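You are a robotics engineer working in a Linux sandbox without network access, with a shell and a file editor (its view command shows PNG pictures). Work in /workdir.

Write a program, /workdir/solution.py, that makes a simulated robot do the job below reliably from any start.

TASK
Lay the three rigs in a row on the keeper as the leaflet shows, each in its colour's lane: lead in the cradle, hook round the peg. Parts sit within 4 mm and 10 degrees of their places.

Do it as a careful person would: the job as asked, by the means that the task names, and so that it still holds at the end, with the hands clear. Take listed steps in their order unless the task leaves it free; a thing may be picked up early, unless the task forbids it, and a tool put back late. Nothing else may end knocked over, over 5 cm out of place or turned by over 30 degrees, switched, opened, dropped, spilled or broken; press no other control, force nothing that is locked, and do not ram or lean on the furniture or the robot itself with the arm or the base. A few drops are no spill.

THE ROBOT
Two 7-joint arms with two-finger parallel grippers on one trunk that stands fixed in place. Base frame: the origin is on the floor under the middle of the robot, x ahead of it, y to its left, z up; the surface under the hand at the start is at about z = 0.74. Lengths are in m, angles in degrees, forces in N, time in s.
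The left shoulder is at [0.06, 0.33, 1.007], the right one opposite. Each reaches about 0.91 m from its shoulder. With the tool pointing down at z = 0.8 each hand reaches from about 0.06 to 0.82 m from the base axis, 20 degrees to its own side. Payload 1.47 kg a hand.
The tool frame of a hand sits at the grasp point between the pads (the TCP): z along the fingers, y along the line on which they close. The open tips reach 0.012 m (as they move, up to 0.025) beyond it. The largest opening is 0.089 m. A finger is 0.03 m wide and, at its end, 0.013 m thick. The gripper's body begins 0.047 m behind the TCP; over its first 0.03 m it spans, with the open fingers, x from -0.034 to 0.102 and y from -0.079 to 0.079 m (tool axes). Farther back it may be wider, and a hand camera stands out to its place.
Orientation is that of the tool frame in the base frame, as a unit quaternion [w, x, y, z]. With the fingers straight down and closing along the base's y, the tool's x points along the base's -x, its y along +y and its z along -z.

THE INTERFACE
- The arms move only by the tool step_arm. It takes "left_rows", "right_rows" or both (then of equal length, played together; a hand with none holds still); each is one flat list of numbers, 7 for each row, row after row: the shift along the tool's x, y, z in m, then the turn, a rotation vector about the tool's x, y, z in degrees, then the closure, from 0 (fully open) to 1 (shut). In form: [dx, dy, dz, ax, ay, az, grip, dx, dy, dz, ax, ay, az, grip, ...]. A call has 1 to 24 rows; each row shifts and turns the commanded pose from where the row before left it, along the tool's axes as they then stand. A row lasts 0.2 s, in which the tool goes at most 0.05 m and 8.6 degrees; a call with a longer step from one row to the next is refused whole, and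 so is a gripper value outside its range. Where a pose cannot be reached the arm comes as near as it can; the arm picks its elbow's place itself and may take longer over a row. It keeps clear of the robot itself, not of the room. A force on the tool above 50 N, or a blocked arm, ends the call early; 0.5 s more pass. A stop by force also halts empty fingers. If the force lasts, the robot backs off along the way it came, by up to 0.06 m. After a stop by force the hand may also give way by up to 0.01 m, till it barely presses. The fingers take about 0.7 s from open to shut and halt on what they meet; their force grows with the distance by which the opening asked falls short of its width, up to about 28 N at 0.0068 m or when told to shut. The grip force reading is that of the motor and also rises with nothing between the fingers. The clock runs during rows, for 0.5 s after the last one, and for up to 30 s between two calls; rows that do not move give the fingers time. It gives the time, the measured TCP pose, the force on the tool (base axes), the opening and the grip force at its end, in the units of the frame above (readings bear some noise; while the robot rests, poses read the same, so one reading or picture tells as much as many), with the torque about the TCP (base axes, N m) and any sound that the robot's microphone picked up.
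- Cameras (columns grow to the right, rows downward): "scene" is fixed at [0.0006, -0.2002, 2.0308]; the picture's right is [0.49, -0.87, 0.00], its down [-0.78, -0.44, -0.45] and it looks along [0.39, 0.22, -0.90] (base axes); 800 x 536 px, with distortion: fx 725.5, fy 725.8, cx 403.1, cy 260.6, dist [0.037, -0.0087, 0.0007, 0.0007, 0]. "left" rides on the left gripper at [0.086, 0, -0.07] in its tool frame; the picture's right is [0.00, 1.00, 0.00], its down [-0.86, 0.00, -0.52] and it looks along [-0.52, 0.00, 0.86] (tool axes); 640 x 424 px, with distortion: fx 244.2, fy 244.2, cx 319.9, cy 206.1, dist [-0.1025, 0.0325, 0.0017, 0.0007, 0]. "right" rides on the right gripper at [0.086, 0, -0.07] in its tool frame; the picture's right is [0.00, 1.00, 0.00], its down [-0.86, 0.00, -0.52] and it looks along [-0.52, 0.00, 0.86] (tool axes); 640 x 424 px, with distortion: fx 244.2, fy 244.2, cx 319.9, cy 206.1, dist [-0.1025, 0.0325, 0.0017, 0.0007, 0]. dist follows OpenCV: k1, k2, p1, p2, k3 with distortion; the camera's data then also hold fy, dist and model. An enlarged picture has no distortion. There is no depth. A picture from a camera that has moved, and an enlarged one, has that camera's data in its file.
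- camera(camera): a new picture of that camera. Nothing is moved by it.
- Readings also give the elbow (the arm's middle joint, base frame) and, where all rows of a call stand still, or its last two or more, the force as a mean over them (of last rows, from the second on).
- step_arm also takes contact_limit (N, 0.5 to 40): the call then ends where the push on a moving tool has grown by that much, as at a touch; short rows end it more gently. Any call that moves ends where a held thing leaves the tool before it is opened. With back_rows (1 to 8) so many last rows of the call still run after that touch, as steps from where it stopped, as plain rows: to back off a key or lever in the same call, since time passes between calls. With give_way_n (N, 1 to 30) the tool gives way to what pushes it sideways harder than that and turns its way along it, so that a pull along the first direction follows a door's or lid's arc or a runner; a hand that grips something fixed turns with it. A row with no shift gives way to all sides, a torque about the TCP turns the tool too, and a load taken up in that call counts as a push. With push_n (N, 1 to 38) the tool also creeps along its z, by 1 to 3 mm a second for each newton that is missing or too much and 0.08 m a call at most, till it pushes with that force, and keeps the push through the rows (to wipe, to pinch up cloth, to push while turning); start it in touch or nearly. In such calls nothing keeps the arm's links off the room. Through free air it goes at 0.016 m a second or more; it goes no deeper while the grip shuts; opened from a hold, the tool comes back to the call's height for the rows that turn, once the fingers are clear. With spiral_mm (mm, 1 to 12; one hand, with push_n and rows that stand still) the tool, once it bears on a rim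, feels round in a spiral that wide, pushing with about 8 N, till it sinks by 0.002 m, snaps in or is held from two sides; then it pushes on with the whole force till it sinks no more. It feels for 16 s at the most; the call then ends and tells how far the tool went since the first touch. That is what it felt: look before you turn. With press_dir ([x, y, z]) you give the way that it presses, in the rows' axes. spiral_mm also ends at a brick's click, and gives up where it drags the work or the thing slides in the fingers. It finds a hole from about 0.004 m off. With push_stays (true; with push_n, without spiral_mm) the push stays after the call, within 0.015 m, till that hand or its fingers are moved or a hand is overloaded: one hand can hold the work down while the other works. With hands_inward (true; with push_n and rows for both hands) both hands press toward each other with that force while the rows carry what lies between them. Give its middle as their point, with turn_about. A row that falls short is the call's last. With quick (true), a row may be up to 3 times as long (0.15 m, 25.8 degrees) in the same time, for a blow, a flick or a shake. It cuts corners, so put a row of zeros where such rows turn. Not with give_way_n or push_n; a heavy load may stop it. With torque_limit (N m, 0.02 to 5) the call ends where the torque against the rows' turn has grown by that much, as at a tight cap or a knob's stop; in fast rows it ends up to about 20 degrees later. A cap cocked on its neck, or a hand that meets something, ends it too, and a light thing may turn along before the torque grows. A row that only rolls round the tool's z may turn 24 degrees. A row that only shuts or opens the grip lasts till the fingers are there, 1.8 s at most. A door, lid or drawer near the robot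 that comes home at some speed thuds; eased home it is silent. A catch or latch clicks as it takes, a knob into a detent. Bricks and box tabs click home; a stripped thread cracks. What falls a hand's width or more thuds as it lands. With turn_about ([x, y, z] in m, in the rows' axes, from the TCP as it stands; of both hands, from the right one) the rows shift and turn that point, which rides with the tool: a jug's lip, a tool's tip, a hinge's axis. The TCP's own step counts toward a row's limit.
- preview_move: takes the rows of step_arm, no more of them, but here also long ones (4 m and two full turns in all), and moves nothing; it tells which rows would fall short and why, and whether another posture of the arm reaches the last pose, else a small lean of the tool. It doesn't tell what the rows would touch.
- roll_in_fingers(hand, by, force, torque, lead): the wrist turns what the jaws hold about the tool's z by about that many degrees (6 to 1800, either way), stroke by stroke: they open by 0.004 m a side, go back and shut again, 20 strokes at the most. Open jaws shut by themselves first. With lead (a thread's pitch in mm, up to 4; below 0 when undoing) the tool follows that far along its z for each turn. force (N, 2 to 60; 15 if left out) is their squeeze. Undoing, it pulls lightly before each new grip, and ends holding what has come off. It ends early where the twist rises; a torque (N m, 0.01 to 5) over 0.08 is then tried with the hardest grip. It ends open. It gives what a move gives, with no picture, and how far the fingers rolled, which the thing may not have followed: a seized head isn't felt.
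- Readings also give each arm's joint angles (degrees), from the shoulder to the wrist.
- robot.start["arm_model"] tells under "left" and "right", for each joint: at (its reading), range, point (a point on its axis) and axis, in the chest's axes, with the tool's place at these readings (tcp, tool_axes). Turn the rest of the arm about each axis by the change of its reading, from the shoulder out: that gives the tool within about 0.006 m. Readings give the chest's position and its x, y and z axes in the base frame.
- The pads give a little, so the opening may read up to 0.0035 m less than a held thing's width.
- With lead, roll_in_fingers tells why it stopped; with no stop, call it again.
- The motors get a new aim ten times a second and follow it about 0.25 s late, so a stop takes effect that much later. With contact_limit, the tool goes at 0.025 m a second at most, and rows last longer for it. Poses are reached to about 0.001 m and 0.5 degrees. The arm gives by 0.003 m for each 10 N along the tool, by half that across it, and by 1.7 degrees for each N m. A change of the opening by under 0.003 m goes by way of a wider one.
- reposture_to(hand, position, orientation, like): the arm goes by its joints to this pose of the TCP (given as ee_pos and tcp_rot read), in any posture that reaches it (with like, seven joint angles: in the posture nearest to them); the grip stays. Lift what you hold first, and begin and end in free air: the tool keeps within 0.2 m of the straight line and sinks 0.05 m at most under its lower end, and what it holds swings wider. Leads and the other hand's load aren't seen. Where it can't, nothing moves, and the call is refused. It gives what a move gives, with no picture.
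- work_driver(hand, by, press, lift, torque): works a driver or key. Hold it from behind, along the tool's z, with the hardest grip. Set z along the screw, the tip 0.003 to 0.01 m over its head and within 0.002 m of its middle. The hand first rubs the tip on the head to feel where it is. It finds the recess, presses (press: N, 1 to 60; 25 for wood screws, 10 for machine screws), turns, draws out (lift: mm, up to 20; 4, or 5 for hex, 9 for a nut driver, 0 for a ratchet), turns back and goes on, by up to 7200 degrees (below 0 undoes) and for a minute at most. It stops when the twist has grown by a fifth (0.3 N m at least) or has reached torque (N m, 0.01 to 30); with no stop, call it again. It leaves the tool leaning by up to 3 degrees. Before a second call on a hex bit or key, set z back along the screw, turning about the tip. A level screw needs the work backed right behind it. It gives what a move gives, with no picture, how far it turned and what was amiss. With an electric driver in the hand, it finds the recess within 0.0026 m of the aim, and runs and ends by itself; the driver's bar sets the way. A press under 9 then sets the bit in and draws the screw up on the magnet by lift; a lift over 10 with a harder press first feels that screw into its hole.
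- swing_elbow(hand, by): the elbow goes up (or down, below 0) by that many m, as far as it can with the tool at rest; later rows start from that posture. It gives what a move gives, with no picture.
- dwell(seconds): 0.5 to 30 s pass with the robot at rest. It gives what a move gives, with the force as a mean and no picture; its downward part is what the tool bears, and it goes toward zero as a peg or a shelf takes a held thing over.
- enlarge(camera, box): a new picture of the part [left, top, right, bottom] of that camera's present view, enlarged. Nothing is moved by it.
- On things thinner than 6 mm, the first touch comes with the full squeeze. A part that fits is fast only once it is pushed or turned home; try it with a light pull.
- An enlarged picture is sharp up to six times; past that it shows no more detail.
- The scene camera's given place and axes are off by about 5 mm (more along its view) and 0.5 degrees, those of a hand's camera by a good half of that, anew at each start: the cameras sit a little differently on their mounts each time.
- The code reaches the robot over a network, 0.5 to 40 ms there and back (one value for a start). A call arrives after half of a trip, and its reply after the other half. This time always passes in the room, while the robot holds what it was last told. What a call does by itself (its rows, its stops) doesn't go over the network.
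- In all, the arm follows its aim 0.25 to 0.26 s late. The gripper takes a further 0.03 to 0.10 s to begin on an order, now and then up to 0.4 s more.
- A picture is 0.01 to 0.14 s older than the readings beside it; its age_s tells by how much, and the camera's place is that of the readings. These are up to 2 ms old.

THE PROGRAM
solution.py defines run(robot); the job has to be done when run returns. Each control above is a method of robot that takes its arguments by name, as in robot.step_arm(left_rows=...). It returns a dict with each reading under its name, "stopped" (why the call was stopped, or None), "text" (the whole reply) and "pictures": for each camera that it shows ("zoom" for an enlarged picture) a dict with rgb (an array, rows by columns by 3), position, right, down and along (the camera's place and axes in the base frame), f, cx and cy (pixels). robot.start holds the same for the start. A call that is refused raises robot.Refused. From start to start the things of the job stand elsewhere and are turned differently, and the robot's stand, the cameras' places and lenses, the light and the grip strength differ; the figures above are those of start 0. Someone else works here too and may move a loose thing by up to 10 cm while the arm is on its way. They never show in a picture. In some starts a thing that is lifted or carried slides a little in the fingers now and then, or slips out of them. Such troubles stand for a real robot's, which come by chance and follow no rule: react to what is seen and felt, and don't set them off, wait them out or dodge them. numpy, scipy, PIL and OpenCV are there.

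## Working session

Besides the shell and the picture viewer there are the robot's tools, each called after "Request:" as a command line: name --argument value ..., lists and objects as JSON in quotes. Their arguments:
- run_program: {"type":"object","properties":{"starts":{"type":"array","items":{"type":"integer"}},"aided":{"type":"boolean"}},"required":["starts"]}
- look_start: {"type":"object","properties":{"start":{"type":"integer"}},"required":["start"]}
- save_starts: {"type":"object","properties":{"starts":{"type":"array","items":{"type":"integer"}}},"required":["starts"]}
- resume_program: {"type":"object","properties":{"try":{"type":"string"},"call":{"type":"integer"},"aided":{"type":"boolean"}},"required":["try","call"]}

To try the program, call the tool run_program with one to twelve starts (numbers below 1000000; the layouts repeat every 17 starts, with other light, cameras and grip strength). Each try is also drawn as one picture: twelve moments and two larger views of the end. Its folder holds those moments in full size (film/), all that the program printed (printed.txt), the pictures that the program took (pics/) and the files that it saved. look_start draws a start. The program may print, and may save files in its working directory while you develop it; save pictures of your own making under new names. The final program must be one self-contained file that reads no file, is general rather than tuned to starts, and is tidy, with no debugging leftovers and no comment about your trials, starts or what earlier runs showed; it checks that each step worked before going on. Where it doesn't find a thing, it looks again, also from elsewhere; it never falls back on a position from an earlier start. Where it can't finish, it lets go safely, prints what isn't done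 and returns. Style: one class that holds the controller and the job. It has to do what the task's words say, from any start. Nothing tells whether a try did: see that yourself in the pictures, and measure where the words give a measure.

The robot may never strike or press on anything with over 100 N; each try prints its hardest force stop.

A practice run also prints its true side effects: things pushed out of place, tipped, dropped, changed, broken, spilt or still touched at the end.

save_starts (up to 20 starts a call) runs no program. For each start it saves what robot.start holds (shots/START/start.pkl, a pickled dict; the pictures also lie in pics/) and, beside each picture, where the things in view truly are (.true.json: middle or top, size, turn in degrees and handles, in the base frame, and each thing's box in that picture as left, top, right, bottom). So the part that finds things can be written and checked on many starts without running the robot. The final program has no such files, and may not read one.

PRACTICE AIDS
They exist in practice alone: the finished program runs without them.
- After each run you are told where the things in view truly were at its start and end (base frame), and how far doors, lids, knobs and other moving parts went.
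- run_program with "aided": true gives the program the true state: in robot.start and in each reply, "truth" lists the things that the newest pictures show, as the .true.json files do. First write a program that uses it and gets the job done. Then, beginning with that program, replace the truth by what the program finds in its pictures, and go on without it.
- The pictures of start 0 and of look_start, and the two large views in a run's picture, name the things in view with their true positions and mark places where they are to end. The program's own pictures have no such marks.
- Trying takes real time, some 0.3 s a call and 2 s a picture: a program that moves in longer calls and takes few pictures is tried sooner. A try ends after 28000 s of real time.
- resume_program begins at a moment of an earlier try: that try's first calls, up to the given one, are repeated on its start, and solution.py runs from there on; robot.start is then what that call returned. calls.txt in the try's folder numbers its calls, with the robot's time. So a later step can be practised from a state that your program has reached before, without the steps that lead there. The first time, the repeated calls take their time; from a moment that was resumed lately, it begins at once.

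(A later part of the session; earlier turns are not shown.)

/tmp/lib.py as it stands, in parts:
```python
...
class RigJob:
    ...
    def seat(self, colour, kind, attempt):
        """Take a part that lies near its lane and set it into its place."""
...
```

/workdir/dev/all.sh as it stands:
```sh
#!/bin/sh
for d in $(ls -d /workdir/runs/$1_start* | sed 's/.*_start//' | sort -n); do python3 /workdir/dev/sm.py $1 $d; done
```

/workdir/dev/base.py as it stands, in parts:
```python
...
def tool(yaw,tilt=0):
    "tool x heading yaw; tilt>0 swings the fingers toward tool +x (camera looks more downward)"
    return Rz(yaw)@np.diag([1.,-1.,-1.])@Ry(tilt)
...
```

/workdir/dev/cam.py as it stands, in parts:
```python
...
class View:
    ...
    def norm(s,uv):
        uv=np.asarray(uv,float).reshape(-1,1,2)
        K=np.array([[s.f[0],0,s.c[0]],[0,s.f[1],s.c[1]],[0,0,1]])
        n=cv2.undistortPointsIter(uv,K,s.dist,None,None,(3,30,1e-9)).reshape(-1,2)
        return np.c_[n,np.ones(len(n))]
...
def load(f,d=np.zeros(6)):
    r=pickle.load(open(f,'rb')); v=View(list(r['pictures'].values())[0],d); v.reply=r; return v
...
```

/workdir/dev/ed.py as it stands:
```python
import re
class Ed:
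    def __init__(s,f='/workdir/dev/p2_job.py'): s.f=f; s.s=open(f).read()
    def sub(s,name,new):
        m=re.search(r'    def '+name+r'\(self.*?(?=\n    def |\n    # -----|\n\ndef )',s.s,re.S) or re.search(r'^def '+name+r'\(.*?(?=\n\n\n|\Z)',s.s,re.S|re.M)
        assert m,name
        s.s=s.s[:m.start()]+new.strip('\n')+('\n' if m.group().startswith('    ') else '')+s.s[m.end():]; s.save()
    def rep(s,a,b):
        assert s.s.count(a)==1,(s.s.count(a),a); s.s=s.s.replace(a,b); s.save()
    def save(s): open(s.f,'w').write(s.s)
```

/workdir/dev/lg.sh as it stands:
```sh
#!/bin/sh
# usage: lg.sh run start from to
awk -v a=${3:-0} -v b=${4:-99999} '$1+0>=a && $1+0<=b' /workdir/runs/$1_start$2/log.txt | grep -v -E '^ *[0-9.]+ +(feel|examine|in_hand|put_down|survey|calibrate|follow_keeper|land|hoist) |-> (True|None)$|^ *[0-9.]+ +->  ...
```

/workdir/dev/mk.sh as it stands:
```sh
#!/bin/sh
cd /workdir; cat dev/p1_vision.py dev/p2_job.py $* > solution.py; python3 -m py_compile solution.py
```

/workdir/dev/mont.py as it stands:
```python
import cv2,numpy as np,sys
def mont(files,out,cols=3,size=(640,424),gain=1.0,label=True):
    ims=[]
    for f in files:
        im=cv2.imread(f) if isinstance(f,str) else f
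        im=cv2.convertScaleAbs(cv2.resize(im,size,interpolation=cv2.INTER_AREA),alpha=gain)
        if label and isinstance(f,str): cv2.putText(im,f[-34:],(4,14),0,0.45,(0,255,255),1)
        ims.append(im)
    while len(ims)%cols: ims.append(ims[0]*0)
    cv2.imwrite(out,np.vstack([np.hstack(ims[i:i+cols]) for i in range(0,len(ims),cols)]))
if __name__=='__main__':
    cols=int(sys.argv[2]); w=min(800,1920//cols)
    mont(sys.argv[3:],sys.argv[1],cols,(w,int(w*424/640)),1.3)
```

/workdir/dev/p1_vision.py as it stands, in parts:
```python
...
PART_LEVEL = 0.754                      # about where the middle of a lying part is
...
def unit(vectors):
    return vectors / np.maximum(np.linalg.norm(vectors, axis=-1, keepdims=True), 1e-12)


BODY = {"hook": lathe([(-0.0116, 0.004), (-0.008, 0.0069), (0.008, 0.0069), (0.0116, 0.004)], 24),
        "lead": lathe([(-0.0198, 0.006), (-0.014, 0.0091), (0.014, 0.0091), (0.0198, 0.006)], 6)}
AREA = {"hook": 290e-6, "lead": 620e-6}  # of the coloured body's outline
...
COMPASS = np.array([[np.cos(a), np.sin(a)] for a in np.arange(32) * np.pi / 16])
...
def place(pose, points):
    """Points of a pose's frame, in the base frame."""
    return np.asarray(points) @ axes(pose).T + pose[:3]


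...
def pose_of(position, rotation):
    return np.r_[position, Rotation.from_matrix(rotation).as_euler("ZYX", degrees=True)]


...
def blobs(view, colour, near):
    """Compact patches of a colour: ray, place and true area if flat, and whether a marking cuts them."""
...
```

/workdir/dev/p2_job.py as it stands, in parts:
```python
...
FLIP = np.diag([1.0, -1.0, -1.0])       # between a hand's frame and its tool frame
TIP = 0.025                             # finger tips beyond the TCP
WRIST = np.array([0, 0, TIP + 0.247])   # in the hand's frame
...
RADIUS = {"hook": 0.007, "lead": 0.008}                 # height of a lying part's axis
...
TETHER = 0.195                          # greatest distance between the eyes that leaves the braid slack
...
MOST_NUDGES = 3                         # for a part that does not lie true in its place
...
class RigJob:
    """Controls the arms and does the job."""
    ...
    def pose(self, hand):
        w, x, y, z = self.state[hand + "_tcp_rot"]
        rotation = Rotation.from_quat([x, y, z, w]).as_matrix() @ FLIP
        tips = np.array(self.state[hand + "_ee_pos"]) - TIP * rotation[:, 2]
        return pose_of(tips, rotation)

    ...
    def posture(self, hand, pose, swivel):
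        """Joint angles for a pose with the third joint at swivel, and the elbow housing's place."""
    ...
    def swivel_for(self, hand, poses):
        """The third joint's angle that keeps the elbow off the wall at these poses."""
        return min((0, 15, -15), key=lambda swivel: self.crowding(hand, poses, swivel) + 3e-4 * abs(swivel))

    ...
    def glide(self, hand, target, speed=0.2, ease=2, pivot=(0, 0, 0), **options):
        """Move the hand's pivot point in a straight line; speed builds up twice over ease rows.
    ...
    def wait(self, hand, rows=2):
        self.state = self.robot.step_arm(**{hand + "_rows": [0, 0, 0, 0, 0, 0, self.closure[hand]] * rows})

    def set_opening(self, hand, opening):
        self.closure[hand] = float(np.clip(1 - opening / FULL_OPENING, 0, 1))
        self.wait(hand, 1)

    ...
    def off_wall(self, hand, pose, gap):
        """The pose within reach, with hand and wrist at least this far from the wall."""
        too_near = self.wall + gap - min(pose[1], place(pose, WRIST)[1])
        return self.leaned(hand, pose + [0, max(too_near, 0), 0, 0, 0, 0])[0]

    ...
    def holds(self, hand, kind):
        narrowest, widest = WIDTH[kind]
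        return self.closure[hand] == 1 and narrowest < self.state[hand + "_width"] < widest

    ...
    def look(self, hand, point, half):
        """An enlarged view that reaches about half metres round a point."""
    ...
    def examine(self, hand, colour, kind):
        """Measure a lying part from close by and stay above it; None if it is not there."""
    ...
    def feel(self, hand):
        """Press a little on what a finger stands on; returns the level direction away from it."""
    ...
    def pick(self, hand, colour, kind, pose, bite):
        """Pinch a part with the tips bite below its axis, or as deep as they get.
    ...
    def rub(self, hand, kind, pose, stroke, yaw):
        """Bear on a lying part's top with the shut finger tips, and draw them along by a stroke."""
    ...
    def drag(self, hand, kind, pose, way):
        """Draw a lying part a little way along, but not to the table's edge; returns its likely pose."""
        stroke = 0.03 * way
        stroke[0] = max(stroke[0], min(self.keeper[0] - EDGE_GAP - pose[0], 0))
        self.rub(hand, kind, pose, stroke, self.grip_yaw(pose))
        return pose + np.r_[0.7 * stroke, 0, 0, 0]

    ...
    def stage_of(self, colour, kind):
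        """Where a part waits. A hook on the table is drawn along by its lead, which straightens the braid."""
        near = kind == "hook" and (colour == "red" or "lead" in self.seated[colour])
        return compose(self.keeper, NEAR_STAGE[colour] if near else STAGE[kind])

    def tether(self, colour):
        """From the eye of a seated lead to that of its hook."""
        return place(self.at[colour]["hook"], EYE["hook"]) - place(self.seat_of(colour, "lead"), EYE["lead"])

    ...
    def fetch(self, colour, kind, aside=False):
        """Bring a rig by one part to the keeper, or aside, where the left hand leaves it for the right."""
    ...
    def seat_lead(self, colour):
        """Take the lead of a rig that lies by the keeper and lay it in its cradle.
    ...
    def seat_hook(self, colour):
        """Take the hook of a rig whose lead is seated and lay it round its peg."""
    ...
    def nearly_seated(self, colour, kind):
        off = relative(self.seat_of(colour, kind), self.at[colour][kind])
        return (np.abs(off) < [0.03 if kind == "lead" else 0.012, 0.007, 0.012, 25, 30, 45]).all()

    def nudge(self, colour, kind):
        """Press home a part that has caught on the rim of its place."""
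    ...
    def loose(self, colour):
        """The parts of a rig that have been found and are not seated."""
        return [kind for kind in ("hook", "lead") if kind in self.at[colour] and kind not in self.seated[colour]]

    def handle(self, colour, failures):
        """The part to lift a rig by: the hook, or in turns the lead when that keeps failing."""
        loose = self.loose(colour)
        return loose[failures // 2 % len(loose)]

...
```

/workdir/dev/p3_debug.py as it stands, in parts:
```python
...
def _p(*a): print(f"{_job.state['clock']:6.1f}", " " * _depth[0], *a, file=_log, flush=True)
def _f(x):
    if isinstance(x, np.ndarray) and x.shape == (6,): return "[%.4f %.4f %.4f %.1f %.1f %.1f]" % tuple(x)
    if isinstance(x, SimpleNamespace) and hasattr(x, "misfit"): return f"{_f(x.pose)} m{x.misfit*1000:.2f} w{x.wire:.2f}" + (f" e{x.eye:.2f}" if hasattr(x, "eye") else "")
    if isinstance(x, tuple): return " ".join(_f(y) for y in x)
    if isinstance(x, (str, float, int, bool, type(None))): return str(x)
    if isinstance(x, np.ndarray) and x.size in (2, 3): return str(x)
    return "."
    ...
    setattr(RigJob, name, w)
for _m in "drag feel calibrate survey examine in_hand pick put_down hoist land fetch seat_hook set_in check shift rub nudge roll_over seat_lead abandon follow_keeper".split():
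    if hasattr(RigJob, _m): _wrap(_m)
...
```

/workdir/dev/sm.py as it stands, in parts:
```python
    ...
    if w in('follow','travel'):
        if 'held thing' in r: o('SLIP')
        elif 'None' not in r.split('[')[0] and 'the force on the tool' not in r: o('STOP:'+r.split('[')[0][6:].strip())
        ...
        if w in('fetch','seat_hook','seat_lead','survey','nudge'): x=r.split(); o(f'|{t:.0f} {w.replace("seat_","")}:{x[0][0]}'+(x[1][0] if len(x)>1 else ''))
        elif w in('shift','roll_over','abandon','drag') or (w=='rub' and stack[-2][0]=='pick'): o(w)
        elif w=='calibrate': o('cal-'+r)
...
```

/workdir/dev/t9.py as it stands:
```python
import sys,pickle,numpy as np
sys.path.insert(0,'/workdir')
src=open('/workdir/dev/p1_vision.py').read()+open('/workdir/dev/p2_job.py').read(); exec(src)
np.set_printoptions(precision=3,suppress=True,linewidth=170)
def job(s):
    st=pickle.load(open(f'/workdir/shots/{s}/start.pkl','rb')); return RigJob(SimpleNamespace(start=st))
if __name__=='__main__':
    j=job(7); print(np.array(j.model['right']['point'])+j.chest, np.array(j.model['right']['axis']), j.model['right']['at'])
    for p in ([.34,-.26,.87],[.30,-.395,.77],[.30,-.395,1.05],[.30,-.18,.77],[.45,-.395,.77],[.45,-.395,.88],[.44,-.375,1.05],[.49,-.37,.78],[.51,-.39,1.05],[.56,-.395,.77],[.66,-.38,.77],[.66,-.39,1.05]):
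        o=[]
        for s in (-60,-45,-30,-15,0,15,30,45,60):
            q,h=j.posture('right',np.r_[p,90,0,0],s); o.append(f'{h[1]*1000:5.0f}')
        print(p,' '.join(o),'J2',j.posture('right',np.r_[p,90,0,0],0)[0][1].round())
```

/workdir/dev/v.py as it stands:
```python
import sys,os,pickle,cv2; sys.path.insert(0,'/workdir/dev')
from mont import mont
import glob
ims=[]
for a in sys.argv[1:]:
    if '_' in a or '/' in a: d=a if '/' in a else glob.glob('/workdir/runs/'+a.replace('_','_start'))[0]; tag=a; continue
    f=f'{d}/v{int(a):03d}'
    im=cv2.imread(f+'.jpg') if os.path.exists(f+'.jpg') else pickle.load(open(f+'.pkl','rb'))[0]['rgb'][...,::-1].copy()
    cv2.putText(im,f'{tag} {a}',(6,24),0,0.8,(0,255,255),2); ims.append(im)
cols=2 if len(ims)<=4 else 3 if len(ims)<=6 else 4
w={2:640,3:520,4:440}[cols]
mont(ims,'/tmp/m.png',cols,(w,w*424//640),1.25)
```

```bash
cd /workdir; W=200 dev/lg.sh 023 20 268 380 | grep -E "fit|rub|keeper [0-9]|set_in|touch" | cut -c1-150 | awk 'NR<8 || /rub|touch/ || NR>22' | head -24;  W=200 dev/lg.sh 023 17 520 572 | grep -E "fit|rub|keeper [0-9]|set_in|touch" | cut -c1-150 | head -14; W=200 dev/lg.sh 022 10 820 902 | grep -E "fit|rub|keeper [0-9]|set_in|touch" | cut -c1-150 | head -18
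```

```text
272 fit [29] red lead [.6183 -.3542 .7884 137.6 -3.7 -3.4] m0.31 w1.00 TRUE [ .617 -.354 .789] 138 t0
284 set_in red lead [.0006 .0000 .0031 0.0 -0.7 0.2]
287 fit [31] red lead [.3984 -.3968 .7854 89.4 -1.8 4.7] m0.25 w1.00 TRUE [ .398 -.396 .785] 90 t1
291 fol touch [.3975 -.4005 .7641 90.5 -0.0 0.2] off [-0.1 -0.9 1.7] F [-0.2, 0.1, 0.6] w .0184 J3 6.4 cr .055
299 fit [32, 33] red lead [.3966 -.3999 .7603 90.1 0.9 15.2] m0.19 w1.00 TRUE [ .396 -.398 .761] 90 t16
300 keeper 34 [.4530 -.2782 .7514 -0.0 0.0 0.0] [ 0.7 -0.5 2.7] [0.09 0.45 0.07] 0.18 [0.46, -0.28, .753]
305 fit [35, 36] red lead [.3965 -.3988 .7618 269.7 0.9 -16.1] m0.18 w1.00 TRUE [ .396 -.398 .761] 90 t16
313 rub right lead [.3964 -.3996 .7605 90.1 0.7 15.9] [ .0015 .0017 -0. ] 89.99875111885602
317 fol touch [.3954 -.3991 .7691 90.1 0.1 -0.1] off [-0.6 0.9 4.6] F [0.5, -0.3, 0.5] w 0.0 J3 3.6 cr .054
340 rub right lead [.3967 -.3986 .7606 90.0 0.7 14.1] [ .0012 .0007 -0. ] 89.99875111885602
344 fol touch [.3954 -.3997 .7690 90.2 0.1 -0.1] off [-1. -0.9 4.4] F [-0.1, 0.6, 1.5] w 0.0 J3 1.0 cr .055
358 fit [53, 54] red lead [.3969 -.3988 .7608 269.2 -0.7 -10.0] m0.16 w1.00 TRUE [ .397 -.398 .761] 89 t11
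359 keeper 55 [.4531 -.2783 .7514 -0.1 0.0 0.0] [ 0.7 -0.5 2.7] [0.09 0.45 0.07] 0.16 [0.46, -0.28, .753]
364 fit [56, 57] red lead [.3970 -.3990 .7603 269.4 -0.7 -11.8] m0.19 w1.00 TRUE [ .397 -.398 .761] 89 t11
365 keeper 58 [.4531 -.2781 .7514 -0.0 0.0 0.0] [ 0.7 -0.5 2.7] [0.09 0.45 0.07] 0.18 [0.46, -0.28, .753]
367 rub right lead [.3970 -.3990 .7603 89.4 0.7 11.8] [ .0009 .0011 -0. ] 89.99875111885602
371 fol touch [.3967 -.3996 .7673 90.0 0.0 0.2] off [-0. -0.4 3. ] F [-0.4, -0.3, -0.2] w .0002 J3 -1.4 cr .056
379 fit [59, 60] red lead [.3979 -.3991 .7594 269.9 -1.0 -0.9] m0.13 w1.00 TRUE [ .398 -.397 0.76 ] 90 t0
524 fit [59] yellow lead [.6621 -.3656 .7879 102.3 -2.8 -2.7] m0.20 w1.00 TRUE [ .662 -.365 .788] 102 t0
531 set_in yellow lead [-.0005 .0000 .0028 0.0 -0.1 0.0]
533 fit [61] yellow lead [.5033 -.3964 .7849 90.4 -2.7 -0.7] m0.16 w1.00 TRUE [ .504 -.396 .785] 90 t2
545 fit [62, 63] yellow lead [.5040 -.3990 .7605 270.0 -1.4 11.0] m0.17 w1.00 TRUE [ .505 -.398 .761] 90 t14
546 keeper 64 [.5019 -.2777 .7518 0.0 0.0 0.0] [-1.8 -0.6 0.5] [-0.39 0.14 -0.08] 0.21 [0.51, -0.28, .753]
551 fit [65, 66] yellow lead [.5039 -.3985 .7611 89.6 1.6 -12.6] m0.15 w1.00 TRUE [ .505 -.398 .761] 90 t14
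552 keeper 67 [.5021 -.2785 .7518 0.1 0.0 0.0] [-1.8 -0.6 0.5] [-0.39 0.14 -0.08] 0.20 [0.51, -0.28, .753]
557 fit [68, 69] yellow lead [.5041 -.3982 .7617 270.0 0.2 12.2] m0.16 w1.00 TRUE [ .505 -.398 .761] 90 t14
558 keeper 70 [.5023 -.2782 .7518 0.1 0.0 0.0] [-1.8 -0.6 0.5] [-0.39 0.14 -0.08] 0.20 [0.51, -0.28, .753]
560 rub right lead [.5041 -.3982 .7617 90.0 -0.2 -12.2] [-.0014 .0005 -0. ] 9.06288952072832
564 fol touch [.5061 -.3982 .7671 90.0 0.3 0.0] off [1.6 0.1 1.4] F [-0.1, 0.6, 0.5] w .0002 J3 -18.6 cr .048
822 fit [106] yellow lead [.6468 -.3695 .7869 102.5 -3.7 -13.0] m0.17 w1.00 TRUE [ .647 -.368 .787] 101 t171
830 set_in yellow lead [-.0008 .0000 -.0000 0.0 -0.3 0.1]
832 fit [108] yellow lead [.5033 -.3988 .7803 91.0 -1.2 -11.8] m0.17 w1.00 TRUE [ .504 -.397 .781] 90 t170
837 fol touch [.5042 -.3988 .7639 89.7 0.2 0.1] off [ 0.3 -0.7 1.1] F [0.1, -0.3, 0.4] w .0169 J3 -18.0 cr .044
844 fit [109, 110] yellow lead [.5042 -.3992 .7616 90.0 -0.3 -17.0] m0.25 w1.00 TRUE [ .505 -.398 .761] 90 t162
845 keeper 111 [.5015 -.2788 .7518 0.4 0.0 0.0] [-0.4 -3. -6.1] [-0.31 -0.04 -0.44] 0.29 [0.51, -0.28, .753]
850 fit [112, 113] yellow lead [.5042 -.3996 .7611 269.9 -0.8 18.1] m0.18 w1.00 TRUE [ .505 -.398 .761] 90 t162
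851 keeper 114 [.5014 -.2792 .7518 0.4 0.0 0.0] [-0.4 -3. -6.1] [-0.31 -0.04 -0.44] 0.26 [0.51, -0.28, .753]
857 fit [115, 116] yellow lead [.5044 -.3999 .7610 270.1 0.1 18.5] m0.28 w1.00 TRUE [ .505 -.398 .761] 90 t162
859 keeper 117 [.5015 -.2784 .7518 0.3 0.0 0.0] [-0.4 -3. -6.1] [-0.31 -0.04 -0.44] 0.26 [0.51, -0.28, .753]
860 rub right lead [.5044 -.3999 .7610 90.1 -0.1 -18.5] [-.0013 .0011 -0. ] 9.44599066837095
864 fol touch [.5059 -.4004 .7692 90.6 0.2 0.0] off [ 1.2 -0.2 4.2] F [-0.1, 0.4, 0.5] w .0002 J3 -16.5 cr .047
874 fit [118, 119] yellow lead [.5040 -.3989 .7612 270.0 -0.2 11.6] m0.24 w1.00 TRUE [ .504 -.397 .761] 90 t167
875 keeper 120 [.5015 -.2788 .7518 0.3 0.0 0.0] [-0.4 -3. -6.1] [-0.31 -0.04 -0.44] 0.29 [0.51, -0.28, .753]
880 fit [121, 122] yellow lead [.5038 -.3991 .7606 270.0 -0.6 12.1] m0.20 w1.00 TRUE [ .504 -.397 .761] 90 t167
881 keeper 123 [.5015 -.2792 .7518 0.3 0.0 0.0] [-0.4 -3. -6.1] [-0.31 -0.04 -0.44] 0.28 [0.51, -0.28, .753]
886 fit [124, 125] yellow lead [.5043 -.3994 .7608 270.0 0.0 9.9] m0.31 w1.00 TRUE [ .504 -.397 .761] 90 t167
887 keeper 126 [.5016 -.2785 .7518 0.3 0.0 0.0] [-0.4 -3. -6.1] [-0.31 -0.04 -0.44] 0.26 [0.51, -0.28, .753]
```

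```bash
cd /workdir/dev; cat > /tmp/e4.py <<'E'
import sys; sys.path.insert(0,'/workdir/dev')
from ed import Ed
e=Ed()
e.sub('lower','''
    def lower(self, hand, target, speed=0.012):
        """Go gently to a pose, or until a touch; returns how far above it the hand stays."""
        for _ in range(2):
            touched = not self.glide(hand, target, speed=speed, ease=1, contact_limit=2.5)
            if touched or np.linalg.norm(self.pose(hand)[:3] - target[:3]) < 0.0008:
                break
        return self.pose(hand)[2] - target[2]
''')
e.rep("way_out = self.feel(hand) if reached < bite - 0.002 else None","way_out = self.feel(hand) if reached < bite / 2 - 0.0005 else None")
e.rep('''        rough, pose = self.at[colour][kind], self.examine(hand, colour, kind)
        if pose is None:
            self.misses += 1
            if not self.at[colour] and self.misses % 2 == 0:
                # Two parts that lie together show as one odd patch, until one is drawn away.
                self.drag(hand, kind, rough, np.r_[COMPASS[6 * self.misses % len(COMPASS)], 0])
            return False
        held, way_out = self.pick(hand, colour, kind, pose, 0.004)
''','''        rough, pose = self.at[colour][kind], self.examine(hand, colour, kind)
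        if pose is None:
            self.misses += 1
            if self.misses > 1:
                self.stir(hand, colour, rough[:3])
            return False
        held, way_out = self.pick(hand, colour, kind, pose, 0.005)
''')
e.rep('''    def roll_over(self, hand, pose):''','''    def stir(self, hand, colour, point):
        """Draw apart what shows of a rig at a point where no part can be made out, as when two lie together."""
        point = np.r_[point[:2], PART_LEVEL]
        for blob in blobs(self.look(hand, point, 0.065), colour, point):
            if blob.area > AREA["hook"] / 2 and np.linalg.norm(blob.spot - point) < 0.04:
                self.drag(hand, "lead", np.r_[blob.spot + [0, 0, 0.004], self.pose(hand)[3], 0, 0],
                          np.r_[COMPASS[6 * self.misses % len(COMPASS)], 0])
                self.at[colour] = {kind: self.at[colour][kind] for kind in self.seated[colour]}
                break

    def roll_over(self, hand, pose):''')
e.rep('''        self.rub("right", kind, pose, (seat[:3] - pose[:3]) * [1, 1, 0], seat[3])
''','''        top = [0, 0, RADIUS[kind]]
        self.rub("right", kind, pose, (place(seat, top) - place(pose, top)) * [1, 1, 0], seat[3])
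''')
e.rep("MOST_NUDGES = 3 ","MOST_NUDGES = 4 ")
e.sub('step','''
    def laid_out(self, colour):
        """Whether a rig lies spread out by the keeper, so that its lead can go straight to the cradle."""
        hook, lead = self.at[colour]["hook"], self.at[colour]["lead"]
        near = np.linalg.norm(self.tether(colour)) < TETHER
        staged = np.linalg.norm(hook[:3] - self.stage_of(colour, "hook")[:3]) < 0.05
        return (near or staged) and np.linalg.norm(hook[:3] - lead[:3]) > 0.11 and (np.abs(lead[4:]) < [25, 45]).all()

    def step(self, colour, failures):
        """Take the next step that a rig needs; returns whether it brought the rig further."""
        kind = "hook" if "lead" in self.seated[colour] else "lead"
        caught = kind in self.at[colour] and self.nearly_seated(colour, kind)
        if caught and self.nudges < MOST_NUDGES:
            return self.nudge(colour, kind)
        if kind == "hook" and failures < 8:
            return self.seat_hook(colour)
        if len(self.loose(colour)) == 2 and not caught and failures < 4 and self.laid_out(colour):
            return self.seat_lead(colour)
        return self.fetch(colour, self.handle(colour, failures))
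''')
e.rep('''        spot[3] += 10 - askew
''','''        spot += [0, -0.025 * bool(askew), 0, 10 - askew, 0, 0]
''')
E
python3 /tmp/e4.py; awk 'length>120' p2_job.py; sed -i 's/drag feel calibrate/stir drag feel calibrate/' p3_debug.py sm.py; sed -i "s/'abandon','drag')/'abandon','drag','stir')/" sm.py; cd ..; dev/mk.sh dev/p3_debug.py; python3 -c "import solution"; cat dev/p5_exp.py | head -30; grep -n "^ *76[0-9]\.\|^ *77[0-9]\." runs/023_start25/calls.txt | head -2; awk '$2>=716 && $2<=722' runs/023_start25/calls.txt; df -h /workdir | tail -1
```

```text
CAP = 520
def TEST(j):
    j.approach("left", REST["left"]); j.find_keeper()
    c = "red" if j.keeper[0] > 0.45 else "blue"
    j.survey(c); p = j.examine("right", c, "hook"); held, _ = j.pick("right", "hook", p, 0.004)
    landing, way, spot = j.layout("right", c, "hook"); landing = landing + [0, 0.05, 0]
    j.hoist("right", c, "hook", held, 90, landing)
    for yaw in (90, 90, 120, 150, 150, 180, 60, 30, 30, 0, 90, 60, 120):
        if not j.move_eye("right", "hook", held, yaw, [(landing + [0, 0, 0.30], 0.06, 5)]): break
        j.wait("right", 10)
        o = []
        for k in range(3):
            v = j.look("right", landing + [0, 0, 0.065], 0.02); t = _truth.get(c + " lead weight"); o.append((v.n, t["yaw"], t["tilt"]))
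        j.land("right", c, "hook", held, landing, way)
        j.move_eye("right", "hook", held, 90, [(landing + 0.12 * way + [0, 0, 0.12], 0.08, 2)])
        v = j.look("right", landing + 0.05 * way, 0.03); _p("LAND", yaw, o, v.n, _tr(c, "lead"), landing)
        j.move_eye("right", "hook", held, 90, [(landing + 0.03 * way + [0, 0, 0.19], 0.1, 2), (landing + [0, 0, 0.30], 0.05, 5)])
    j.land("right", c, "hook", held, landing, way); j.put_down("right", c, "hook", held, spot)
506 716.2 s step_arm
507 717.3 s step_arm
508 718.3 s step_arm
509 719.0 s step_arm
510 720.5 s step_arm
511 721.9 s step_arm
/dev/vda        252G  6.0G   76G   8% /
```

Request:
resume_program --try "023_start25" --call 510 --aided true

```text
start 25: the program ran to its end; ended at 721 s after 3 calls; force stops 0; side effects: none; picture: runs/024_start25/film.png
truly, at the start (base frame, m): red beaded hook middle [0.467, 0.138, 0.754], turned 157.0 degrees; red lead weight middle [0.547, 0.087, 0.757], turned -61.0 degrees; yellow beaded hook middle [0.632, 0.215, 0.745], turned 125.0 degrees; yellow lead weight middle [0.479, 0.2, 0.757], turned -168.0 degrees; blue beaded hook middle [0.385, 0.203, 0.754], turned 77.0 degrees; blue lead weight middle [0.449, 0.069, 0.757], turned 4.0 degrees; rig parts board middle [0.47, 0.101, 0.747], turned -83.0 degrees; red rig braid middle [0.501, 0.112, 0.75]; blue rig braid middle [0.423, 0.15, 0.75]; rig keeper middle [0.46, -0.28, 0.753], turned -90.0 degrees; yellow rig braid middle [0.565, 0.216, 0.748]; rig leaflet middle [0.842, -0.146, 0.873], turned -96.0 degrees
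truly, at the end (base frame, m): red beaded hook middle [0.407, -0.164, 0.759], turned -88.0 degrees; red lead weight middle [0.398, -0.396, 0.76], turned -89.0 degrees; yellow beaded hook middle [0.608, -0.206, 0.745], turned -157.0 degrees; yellow lead weight middle [0.454, -0.396, 0.76], turned -91.0 degrees; blue beaded hook middle [0.645, -0.152, 0.745], turned -139.0 degrees; blue lead weight middle [0.595, -0.378, 0.748], turned -31.0 degrees; red rig braid middle [0.405, -0.284, 0.753]; rig keeper middle [0.46, -0.28, 0.753], turned -90.0 degrees; yellow rig braid middle [0.514, -0.293, 0.752]; blue rig braid middle [0.593, -0.267, 0.743]
EXCEPTION
t 721.3 pics 0 {'red': [], 'yellow': [], 'blue': []}
```

```bash
cd /workdir; ls runs | tail -2; dev/all.sh 024 | cut -c1-2500
```

```text
023_start25
024_start25
25: KeyError: 'right' END 721
```

```bash
cd /workdir; cat > dev/p6_drop.py <<'E'
CAP = 2600
_rng = [None]; _drops = [0]; _follow = RigJob.follow
def _follow2(self, hand, path, **k):
    if _rng[0] is None: _rng[0] = np.random.default_rng(int(abs(self.state["right_ee_pos"][0]) * 1e4 + self.robot.start["pictures"]["scene"]["rgb"].mean() * 1e3))
    r = _follow(self, hand, path, **k)
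    high = self.pose(hand)[2] > 0.83
    if r and _drops[0] < 4 and any(self.holds(hand, kind) for kind in BODY) and _rng[0].random() < (0.12 if high else 0.02):
        _drops[0] += 1
        self.set_opening(hand, 0.03); self.wait(hand); self.set_opening(hand, 0)
        _p("follow", hand, "the held thing (DROP)", _f(self.pose(hand)), "off [0 0 0] F [0, 0, 0] w 0 J3 0 cr 0"); return False
    return r
RigJob.follow = _follow2
E
dev/mk.sh dev/p3_debug.py dev/p6_drop.py; python3 -c "import solution"; sed -i "s/if 'held thing' in r: o('SLIP')/if 'held thing' in r: o('DROP' if 'DROP' in r else 'SLIP')/" dev/sm.py; rm -rf runs/00[0-9]_start*/v*.pkl runs/01[0-4]_start*/v*.pkl
```

```text
(no output)
```

Request:
run_program --starts '[18,21,22]' --aided true

```text
start 18: the program ran to its end; ended at 1556 s after 1142 calls; force stops 0; side effects: none; picture: runs/025_start18/film.png
truly, at the start (base frame, m): red beaded hook middle [0.483, 0.246, 0.745], turned 8.0 degrees; red lead weight middle [0.713, 0.177, 0.748], turned -44.0 degrees; yellow beaded hook middle [0.352, 0.096, 0.755], turned -16.0 degrees; yellow lead weight middle [0.558, 0.215, 0.749], turned 16.0 degrees; blue beaded hook middle [0.5, -0.087, 0.754], turned 24.0 degrees; blue lead weight middle [0.362, -0.012, 0.748], turned -128.0 degrees; yellow rig braid middle [0.46, 0.15, 0.749]; blue rig braid middle [0.461, -0.032, 0.75]; rig keeper middle [0.51, -0.33, 0.753], turned -90.0 degrees; rig parts board middle [0.52, 0.025, 0.747], turned -90.0 degrees; red rig braid middle [0.608, 0.217, 0.742]; rig leaflet middle [0.796, -0.262, 0.873], turned -85.0 degrees
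truly, at the end (base frame, m): red beaded hook middle [0.458, -0.214, 0.759], turned -91.0 degrees; red lead weight middle [0.448, -0.447, 0.76], turned -89.0 degrees; yellow beaded hook middle [0.512, -0.214, 0.759], turned -91.0 degrees; yellow lead weight middle [0.503, -0.447, 0.76], turned -90.0 degrees; blue beaded hook middle [0.567, -0.214, 0.759], turned -90.0 degrees; blue lead weight middle [0.558, -0.447, 0.76], turned -91.0 degrees
t 1556.1 pics 197 {'red': ['hook', 'lead'], 'yellow': ['hook', 'lead'], 'blue': ['hook', 'lead']}

start 21: the program ran to its end; ended at 1194 s after 875 calls; force stops 0; side effects: none; picture: runs/025_start21/film.png
truly, at the start (base frame, m): red beaded hook middle [0.52, 0.117, 0.749], turned -33.0 degrees; red lead weight middle [0.555, -0.035, 0.748], turned 16.0 degrees; yellow beaded hook middle [0.214, 0.14, 0.749], turned 173.0 degrees; yellow lead weight middle [0.349, 0.251, 0.748], turned -8.0 degrees; blue beaded hook middle [0.303, 0.163, 0.754], turned -89.0 degrees; blue lead weight middle [0.354, 0.071, 0.758], turned -131.0 degrees; blue rig braid middle [0.353, 0.099, 0.75]; rig parts board middle [0.37, 0.075, 0.747], turned -90.0 degrees; rig keeper middle [0.36, -0.28, 0.753], turned -90.0 degrees; red rig braid middle [0.505, 0.031, 0.749]; yellow rig braid middle [0.255, 0.203, 0.747]; rig leaflet middle [0.735, -0.094, 0.873], turned -95.0 degrees
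truly, at the end (base frame, m): red beaded hook middle [0.307, -0.165, 0.759], turned -91.0 degrees; red lead weight middle [0.299, -0.398, 0.76], turned -90.0 degrees; yellow beaded hook middle [0.362, -0.165, 0.759], turned -90.0 degrees; yellow lead weight middle [0.354, -0.397, 0.76], turned -91.0 degrees; blue beaded hook middle [0.418, -0.164, 0.759], turned -92.0 degrees; blue lead weight middle [0.407, -0.397, 0.76], turned -90.0 degrees
t 1193.6 pics 147 {'red': ['hook', 'lead'], 'yellow': ['hook', 'lead'], 'blue': ['hook', 'lead']}

start 22: the program ran to its end; ended at 1241 s after 962 calls; force stops 0; side effects: none; picture: runs/025_start22/film.png
truly, at the start (base frame, m): red beaded hook middle [0.378, 0.147, 0.754], turned 139.0 degrees; red lead weight middle [0.451, 0.034, 0.757], turned 177.0 degrees; yellow beaded hook middle [0.349, 0.243, 0.745], turned 1.0 degrees; yellow lead weight middle [0.526, 0.132, 0.748], turned -119.0 degrees; blue beaded hook middle [0.287, 0.153, 0.754], turned 73.0 degrees; blue lead weight middle [0.354, 0.017, 0.758], turned 129.0 degrees; rig leaflet middle [0.722, -0.117, 0.873], turned -98.0 degrees; red rig braid middle [0.409, 0.095, 0.75]; rig parts board middle [0.339, 0.065, 0.747], turned -89.0 degrees; blue rig braid middle [0.334, 0.087, 0.75]; rig keeper middle [0.36, -0.33, 0.753], turned -90.0 degrees; yellow rig braid middle [0.466, 0.207, 0.743]
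truly, at the end (base frame, m): red beaded hook middle [0.306, -0.214, 0.759], turned -91.0 degrees; red lead weight middle [0.297, -0.447, 0.76], turned -89.0 degrees; yellow beaded hook middle [0.361, -0.214, 0.759], turned -91.0 degrees; yellow lead weight middle [0.353, -0.447, 0.76], turned -92.0 degrees; blue beaded hook middle [0.416, -0.214, 0.759], turned -90.0 degrees; blue lead weight middle [0.407, -0.447, 0.76], turned -91.0 degrees
t 1241.2 pics 183 {'red': ['hook', 'lead'], 'yellow': ['hook', 'lead'], 'blue': ['hook', 'lead']}
```

```bash
cd /workdir; dev/all.sh 025 | cut -c1-3000
```

```text
18: cal-right |25 survey:r |38 fetch:rh DROP abandon |96 survey:r |105 lead:r ring0/t0 ok[90 t0] |149 hook:r |183 hook:r roll_over |201 hook:r DROP abandon |228 hook:r EXAM-NONE(v29) |232 survey:r |242 hook:r drag MISS(v33) |267 hook:r drag MISS(v35) |291 hook:r drag MISS(v37) |313 hook:r drag MISS(v39) |336 fetch:rh DROP HOIST-FAIL abandon |360 survey:r |373 nudge:rl ok[90 t0] |389 hook:r DROP abandon |436 hook:r MISS(v51) |465 hook:r ok[89 t0] BAD(v56)[89 t0] |525 survey:r EXAM-NONE(v56) EXAM-NONE(v56) EXAM-NONE(v56) ONLY(hook) |578 survey:r EXAM-NONE(v56) EXAM-NONE(v56) EXAM-NONE(v56) ONLY(hook) |633 survey:r |676 fetch:rl |741 fetch:rh |804 lead:r ring-60/t60 shift |836 fetch:rh |892 lead:r ring0/t0 ok[91 t0] |931 hook:r ok[89 t0] ok[91 t0] |981 survey:y |993 fetch:yh drag MISS(v133) |1023 fetch:yh |1077 lead:y ring-60/t60 shift |1109 fetch:yh drag MISS(v142) |1134 fetch:yh |1183 lead:y ring0/t0 ok[90 t0] |1224 hook:y |1256 hook:y roll_over |1272 hook:y roll_over |1292 hook:y ok[89 t0] ok[90 t0] |1342 survey:b |1352 fetch:bh |1411 lead:b ring0/t0 ok[89 t0] |1451 hook:b ok[90 t0] ok[89 t0] ok[91 t0] ok[89 t0] ok[90 t0] ok[89 t0] ok[89 t0] ok[90 t0] END 1550
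21: cal-right |26 survey:r |41 fetch:rh SIDE(v11) shift DROP |71 survey:r |80 fetch:rh SIDE(v16) shift |108 fetch:rl DROP |165 fetch:rh DROP abandon |219 survey:r |227 lead:r ring60/t120 shift |259 fetch:rh |315 lead:r ring0/t180 ok[90 t172] |357 hook:r roll_over |375 hook:r |410 hook:r ok[89 t0] ok[90 t173] |461 survey:y |472 fetch:yh DROP LAND-FAIL abandon |526 survey:y |558 lead:y STOP:the arm was blocked; t EXAM-NONE(v68) |572 survey:y |581 lead:y STOP:the arm was blocked; t EXAM-NONE(v74) |594 survey:y |602 lead:y EXAM-NONE(v80) |613 survey:y |622 fetch:yh drag MISS(v84) |650 fetch:yh SHORT14 F23 |704 lead:y ring60/t60 shift |741 fetch:yh |793 lead:y ring0/t0 ok[89 t0] |835 hook:y ok[90 t0] ok[89 t0] |892 survey:b |902 fetch:bh |959 lead:b ring60/t60 shift |989 fetch:bh |1041 lead:b ring0/t0 ok[90 t6] |1082 hook:b ok[88 t0] ok[90 t6] ok[90 t180] ok[89 t0] ok[89 t0] ok[90 t0] ok[90 t6] ok[88 t0] END 1189
22: cal-right |26 survey:r |39 fetch:rh |101 lead:r ring0/t180 ok[89 t178] |143 hook:r ok[89 t0] ok[91 t180] |188 survey:y |200 fetch:yh SIDE(v31) shift DROP |228 survey:y |236 fetch:yh SIDE(v35) shift |264 fetch:yl |320 lead:y ring0/t1 ok[90 t7] |355 hook:y BAD(v56)[85 t15] |413 nudge:yh ok[89 t0] |427 survey:b |438 fetch:bh |501 lead:b ring60/t60 shift |537 fetch:bh |591 lead:b ring0/t0 ok[91 t0] |628 hook:b DROP abandon |654 hook:b EXAM-NONE(v83) |659 survey:b EXAM-NONE(v93) EXAM-NONE(v95) |704 hook:b ok[89 t6] BAD(v110)[91 t0] |776 fetch:bl HOIST-FAIL abandon |798 survey:b |835 fetch:bh drag MISS(v125) |864 fetch:bh MISS(v127) |882 fetch:bl SIDE(v129) shift |913 fetch:bl |963 lead:b ring-60/t60 shift |991 fetch:bh |1043 lead:b ring0/t0 BAD(v152)[90 t14] |1095 nudge:bl BAD(v161)[90 t14] |1121 nudge:bl ok[90 t0] |1134 hook:b ok[90 t0] ok[89 t0] ok[91 t180] ok[89 t0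] ok[88 t0] ok[89 t0] ok[89 t0] ok[90 t0] END 1237
```

```bash
cd /workdir; python3 dev/v.py 025_18 33 39 54 56 58 64 025_21 68 74 84 86 025_22 102 110; W=180 dev/lg.sh 025 18 480 526 | grep -v "^[0-9]* ->" | head -14; echo; W=200 dev/lg.sh 025 21 556 572 | head; W=200 dev/lg.sh 025 21 650 704 | grep -v " fit "; echo; W=180 dev/lg.sh 025 22 704 800 | grep -v "^[0-9]* ->" | grep -v "keeper" | head -30
```

```text
488 set_in red hook [.0003 .0000 .0015 0.0 -1.5 5.0]
491 fit [54] red hook [.4470 -.2267 .7821 89.9 12.6 0.8] m1.82 w0.99 TRUE [ .4479 -.2252 0.78 ] 90 t10
491 fit [54] red hook [.4469 -.2266 .7826 89.8 13.2 0.7] m1.78 w0.99 TRUE [ .4479 -.2252 0.78 ] 90 t10
495 fol touch [.4478 -.2269 .7639 90.3 7.4 -2.8] off [0.4 0.4 3.1] F [0.6, 0.0, -0.4] w .014 J3 3.8 cr .000
498 check red hook
503 fit [55, 56] red hook [.4474 -.2276 .7607 89.6 1.6 -6.5] m0.43 w0.86 TRUE [ .4486 -.227 .759 ] 89 t0
503 check red lead
512 follow_keeper
513 keeper 59 [.5023 -.3295 .7518 0.2 0.0 0.0] [-0.9 0.9 -0.1] [-0.18 0.11 -0.17] 0.23 [0.51, -0.33, .753]
517 follow_keeper
518 keeper 62 [.5020 -.3301 .7518 0.2 0.0 0.0] [-0.9 0.9 -0.1] [-0.18 0.11 -0.17] 0.24 [0.51, -0.33, .753]
523 follow_keeper
524 keeper 65 [.5021 -.3299 .7518 0.2 0.0 0.0] [-0.9 0.9 -0.1] [-0.18 0.11 -0.17] 0.27 [0.51, -0.33, .753]

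557 -> {'hook': '[.4077 -.3622 .7613 252.9 11.7 80.6]', 'lead': '[.5375 -.3855 .7613 124.4 -22.8 30.9]'}
557 seat_lead yellow
560 travel right the arm was blocked; t [.4399 -.3665 .9949 109.2 -10.5 -3.1] off [-74.7 -1.1 110.9] F [1.0, 0.2, 1.2] w .0888 J3 -3.0 cr .045
650 -> None None
650 -> False
650 fetch yellow hook
654 pick right yellow hook [.4070 -.3539 .7576 261.6 -0.7 11.5] .005
659 fol touch [.4092 -.3545 .7546 -98.4 -0.2 7.3] off [ 1.6 -0.5 2. ] F [0.3, 0.0, 0.4] w .0228 J3 15.1 cr .048
662 -> [-.0003 .0000 .0025 0.0 -0.5 4.2] None
662 layout keep yellow hook [-.0003 .0000 .0025 0.0 -0.5 4.2] [.5441 -.3916 .7609 142.1 14.9 41.7] way 150 [ .539 -.389 0.74 ] [.5214 -.1592 .7468 85.4 0.0 0.0]
667 fol None [.5379 -.3978 .9203 -99.1 -3.3 1.2] off [-3.2 13.9 -8.3] F [-8.3, 23.2, -10.2] w .014 J3 12.6 cr .060
679 follow_keeper
680 keeper 87 [.3505 -.2811 .7518 0.5 0.0 0.0] [-0.3 1.6 2.4] [ 0.24 0.28 -0.22] 0.29 [0.36, -0.28, .753]
680 -> .
680 layout keep yellow hook [-.0003 .0000 .0025 0.0 -0.5 4.2] [.5441 -.3916 .7609 142.1 14.9 41.7] way 150 [ .539 -.389 0.74 ] [.5214 -.1592 .7468 85.4 0.0 0.0]
700 fol touch [.5231 -.1594 .7447 85.4 0.4 10.1] off [ 2.1 -0.5 12.3] F [-0.8, -0.3, 0.2] w .014 J3 22.1 cr .030

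704 fit [96, 97] blue hook [.4142 -.2757 .7532 99.4 5.9 -29.9] m0.68 w0.33 TRUE [ .413 -.2746 .757 ] -95 t14
704 fit [96, 97] blue hook [.4133 -.2749 .7582 265.4 -0.8 17.1] m0.22 w0.64 TRUE [ .413 -.2746 .757 ] -95 t14
704 fit [96, 97] blue hook [.4133 -.2748 .7583 265.4 -0.7 17.1] m0.22 w0.64 TRUE [ .413 -.2746 .757 ] -95 t14
704 seat_hook blue
716 fit [98, 99] blue hook [.4120 -.2740 .7581 265.2 -1.8 13.2] m0.59 w0.84 TRUE [ .413 -.2746 .757 ] -95 t14
716 pick right blue hook [.4120 -.2740 .7581 265.2 -1.8 13.2] .002
721 fol touch [.4125 -.2747 .7559 -94.9 -0.8 6.9] off [ 0.3 -0.6 -0.3] F [-0.2, 0.2, 1.6] w .0228 J3 17.7 cr .000
739 set_in blue hook [-.0006 .0000 .0023 0.0 -1.0 6.4]
742 fit [100] blue hook [.4083 -.2262 .7815 89.7 4.7 -2.0] m1.61 w0.99 TRUE [ .4088 -.226 .783 ] 89 t12
742 fit [100] blue hook [.4085 -.2267 .7806 89.8 4.9 -3.8] m1.61 w0.99 TRUE [ .4088 -.226 .783 ] 89 t12
746 fol touch [.4077 -.2257 .7616 89.7 6.8 -4.2] off [-0.3 0. 1.3] F [-0.5, 0.5, -0.2] w .0138 J3 19.7 cr .000
749 check blue hook
754 fit [101, 102] blue hook [.4073 -.2261 .7596 88.5 -0.5 -7.1] m0.26 w0.82 TRUE [ .4076 -.226 0.76 ] 89 t6
754 check blue lead
774 fit [109, 110] blue lead [.4055 -.3896 .7576 92.1 -0.8 -11.2] m0.70 w1.00 TRUE [ .407 -.386 0.76 ] 91 t0
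775 fetch blue lead
784 fit [112, 113] blue lead [.4063 -.3882 .7586 269.7 -4.5 -7.7] m0.66 w1.00 TRUE [ .407 -.386 0.76 ] 91 t0
784 pick right blue lead [.4063 -.3882 .7586 89.7 4.5 7.7] .005
789 fol touch [.4070 -.3883 .7552 89.7 2.1 7.6] off [1.3 0.1 1.6] F [-0.4, -0.2, 0.8] w .0264 J3 -5.6 cr .009
793 layout keep blue lead [.0001 .0000 .0023 0.0 2.3 -0.0] [.4073 -.2261 .7596 88.5 -0.5 -7.1] way -90 [ .513 -.191 .739] [.5017 -.3909 .7473 89.6 0.0 0.0]
795 abandon right lead
```

View /tmp/m.png

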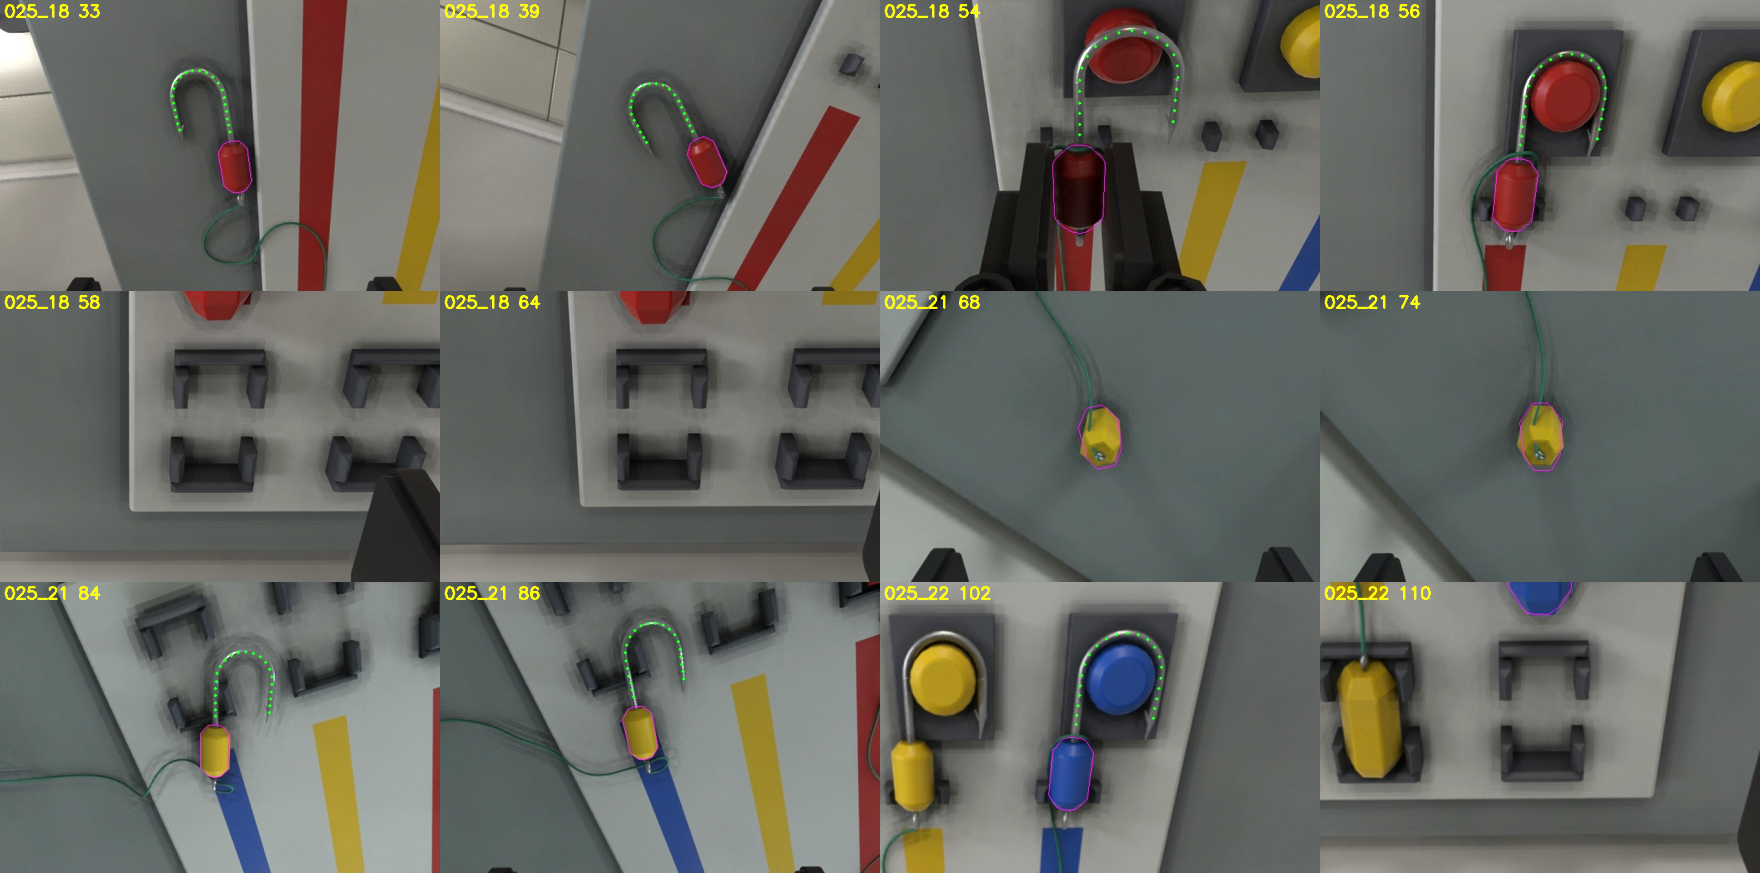

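```bash
cd /workdir/dev; cat > /tmp/a.py <<'E'
import sys; sys.path.insert(0,'/workdir/dev')
from t9 import *
j=job(4); j.wall=-0.2811-0.21
def fk(q,hand='right'):
    m=j.model[hand]; pts=np.array(m['point'])+j.chest; ax=unit(np.array(m['axis'])); tool=j.chest+m['tcp']+np.r_[np.zeros((1,3)),np.array(m['tool_axes'])]
    T=Rotation.from_rotvec(ax*(q-np.array(m['at']))[:,None],degrees=True).as_matrix()
    for k in reversed(range(7)): tool=pts[k]+(tool-pts[k])@T[k].T
    R=(tool[1:]-tool[0]).T@FLIP; return pose_of(tool[0]-TIP*R[:,2],R)
for n in range(60,70):
    print(n,pickle.load(open(f'/workdir/runs/025_start21/v{n:03d}.pkl','rb'))[4])
a=j.off_wall('right',pickle.load(open(f'/workdir/runs/025_start21/v064.pkl','rb'))[4],0.125); b=np.array([.5146,-.3654,.884,124.4,0,0])
for s0 in(-15,0,15):
  for s1 in (-15,15):
    q0=j.posture('right',a,s0)[0]; q1=j.posture('right',b,s1)[0]
    P=[fk(q0+(q1-q0)*t) for t in np.linspace(0,1,11)]
    print(s0,s1,q0.round(),q1.round(),'minwrist',round(min(place(p,WRIST)[1] for p in P)-j.wall,3),P[5])
print(j.swivel_for('right',[b]), j.swivel_for('right',[a]))
E
python3 /tmp/a.py
```

```text
60 [  0.289   0.23    1.098  90.011 -15.034  -0.083]
61 [  0.409   0.231   1.098  90.011 -15.034  -0.083]
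62 [  0.29   -0.039   1.098  90.011 -14.873  -0.083]
63 [  0.411  -0.038   1.098  90.011 -14.873  -0.083]
64 [  0.292  -0.299   1.098  90.072 -14.863   0.072]
65 [  0.439  -0.366   0.993 109.152 -10.627  -2.87 ]
66 [  0.553  -0.398   0.82  124.462   0.256  -0.005]
67 [  0.522  -0.398   0.823 132.82   -0.105   0.046]
68 [  0.556  -0.398   0.822 132.82   -0.105   0.046]
69 [  0.412  -0.299   1.098  89.612 -15.032   0.46 ]
-15 -15 [ 18. -48. -15. 130.   4.  95. -82.] [  10.    1.  -15.  125.    0.   53. -129.] minwrist 0.125 [  0.425  -0.318   1.014 105.619  -7.399  -2.789]
-15 15 [ 18. -48. -15. 130.   4.  95. -82.] [ -19.    1.   15.  125.   -0.   53. -129.] minwrist 0.125 [  0.425  -0.326   1.018 104.162  -1.075  -1.836]
0 -15 [-10. -46.   0. 129.  15.  99. -98.] [  10.    1.  -15.  125.    0.   53. -129.] minwrist 0.104 [  0.421  -0.339   1.012 105.271  -9.943  -2.628]
0 15 [-10. -46.   0. 129.  15.  99. -98.] [ -19.    1.   15.  125.   -0.   53. -129.] minwrist 0.124 [  0.421  -0.346   1.009 103.756  -4.316  -0.35 ]
15 -15 [ -38.  -48.   15.  128.   25.  105. -114.] [  10.    1.  -15.  125.    0.   53. -129.] minwrist 0.072 [  0.411  -0.36    1.024 105.221 -12.067  -4.016]
15 15 [ -38.  -48.   15.  128.   25.  105. -114.] [ -19.    1.   15.  125.   -0.   53. -129.] minwrist 0.092 [  0.41   -0.367   1.014 103.23   -6.881  -0.242]
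0 15
```

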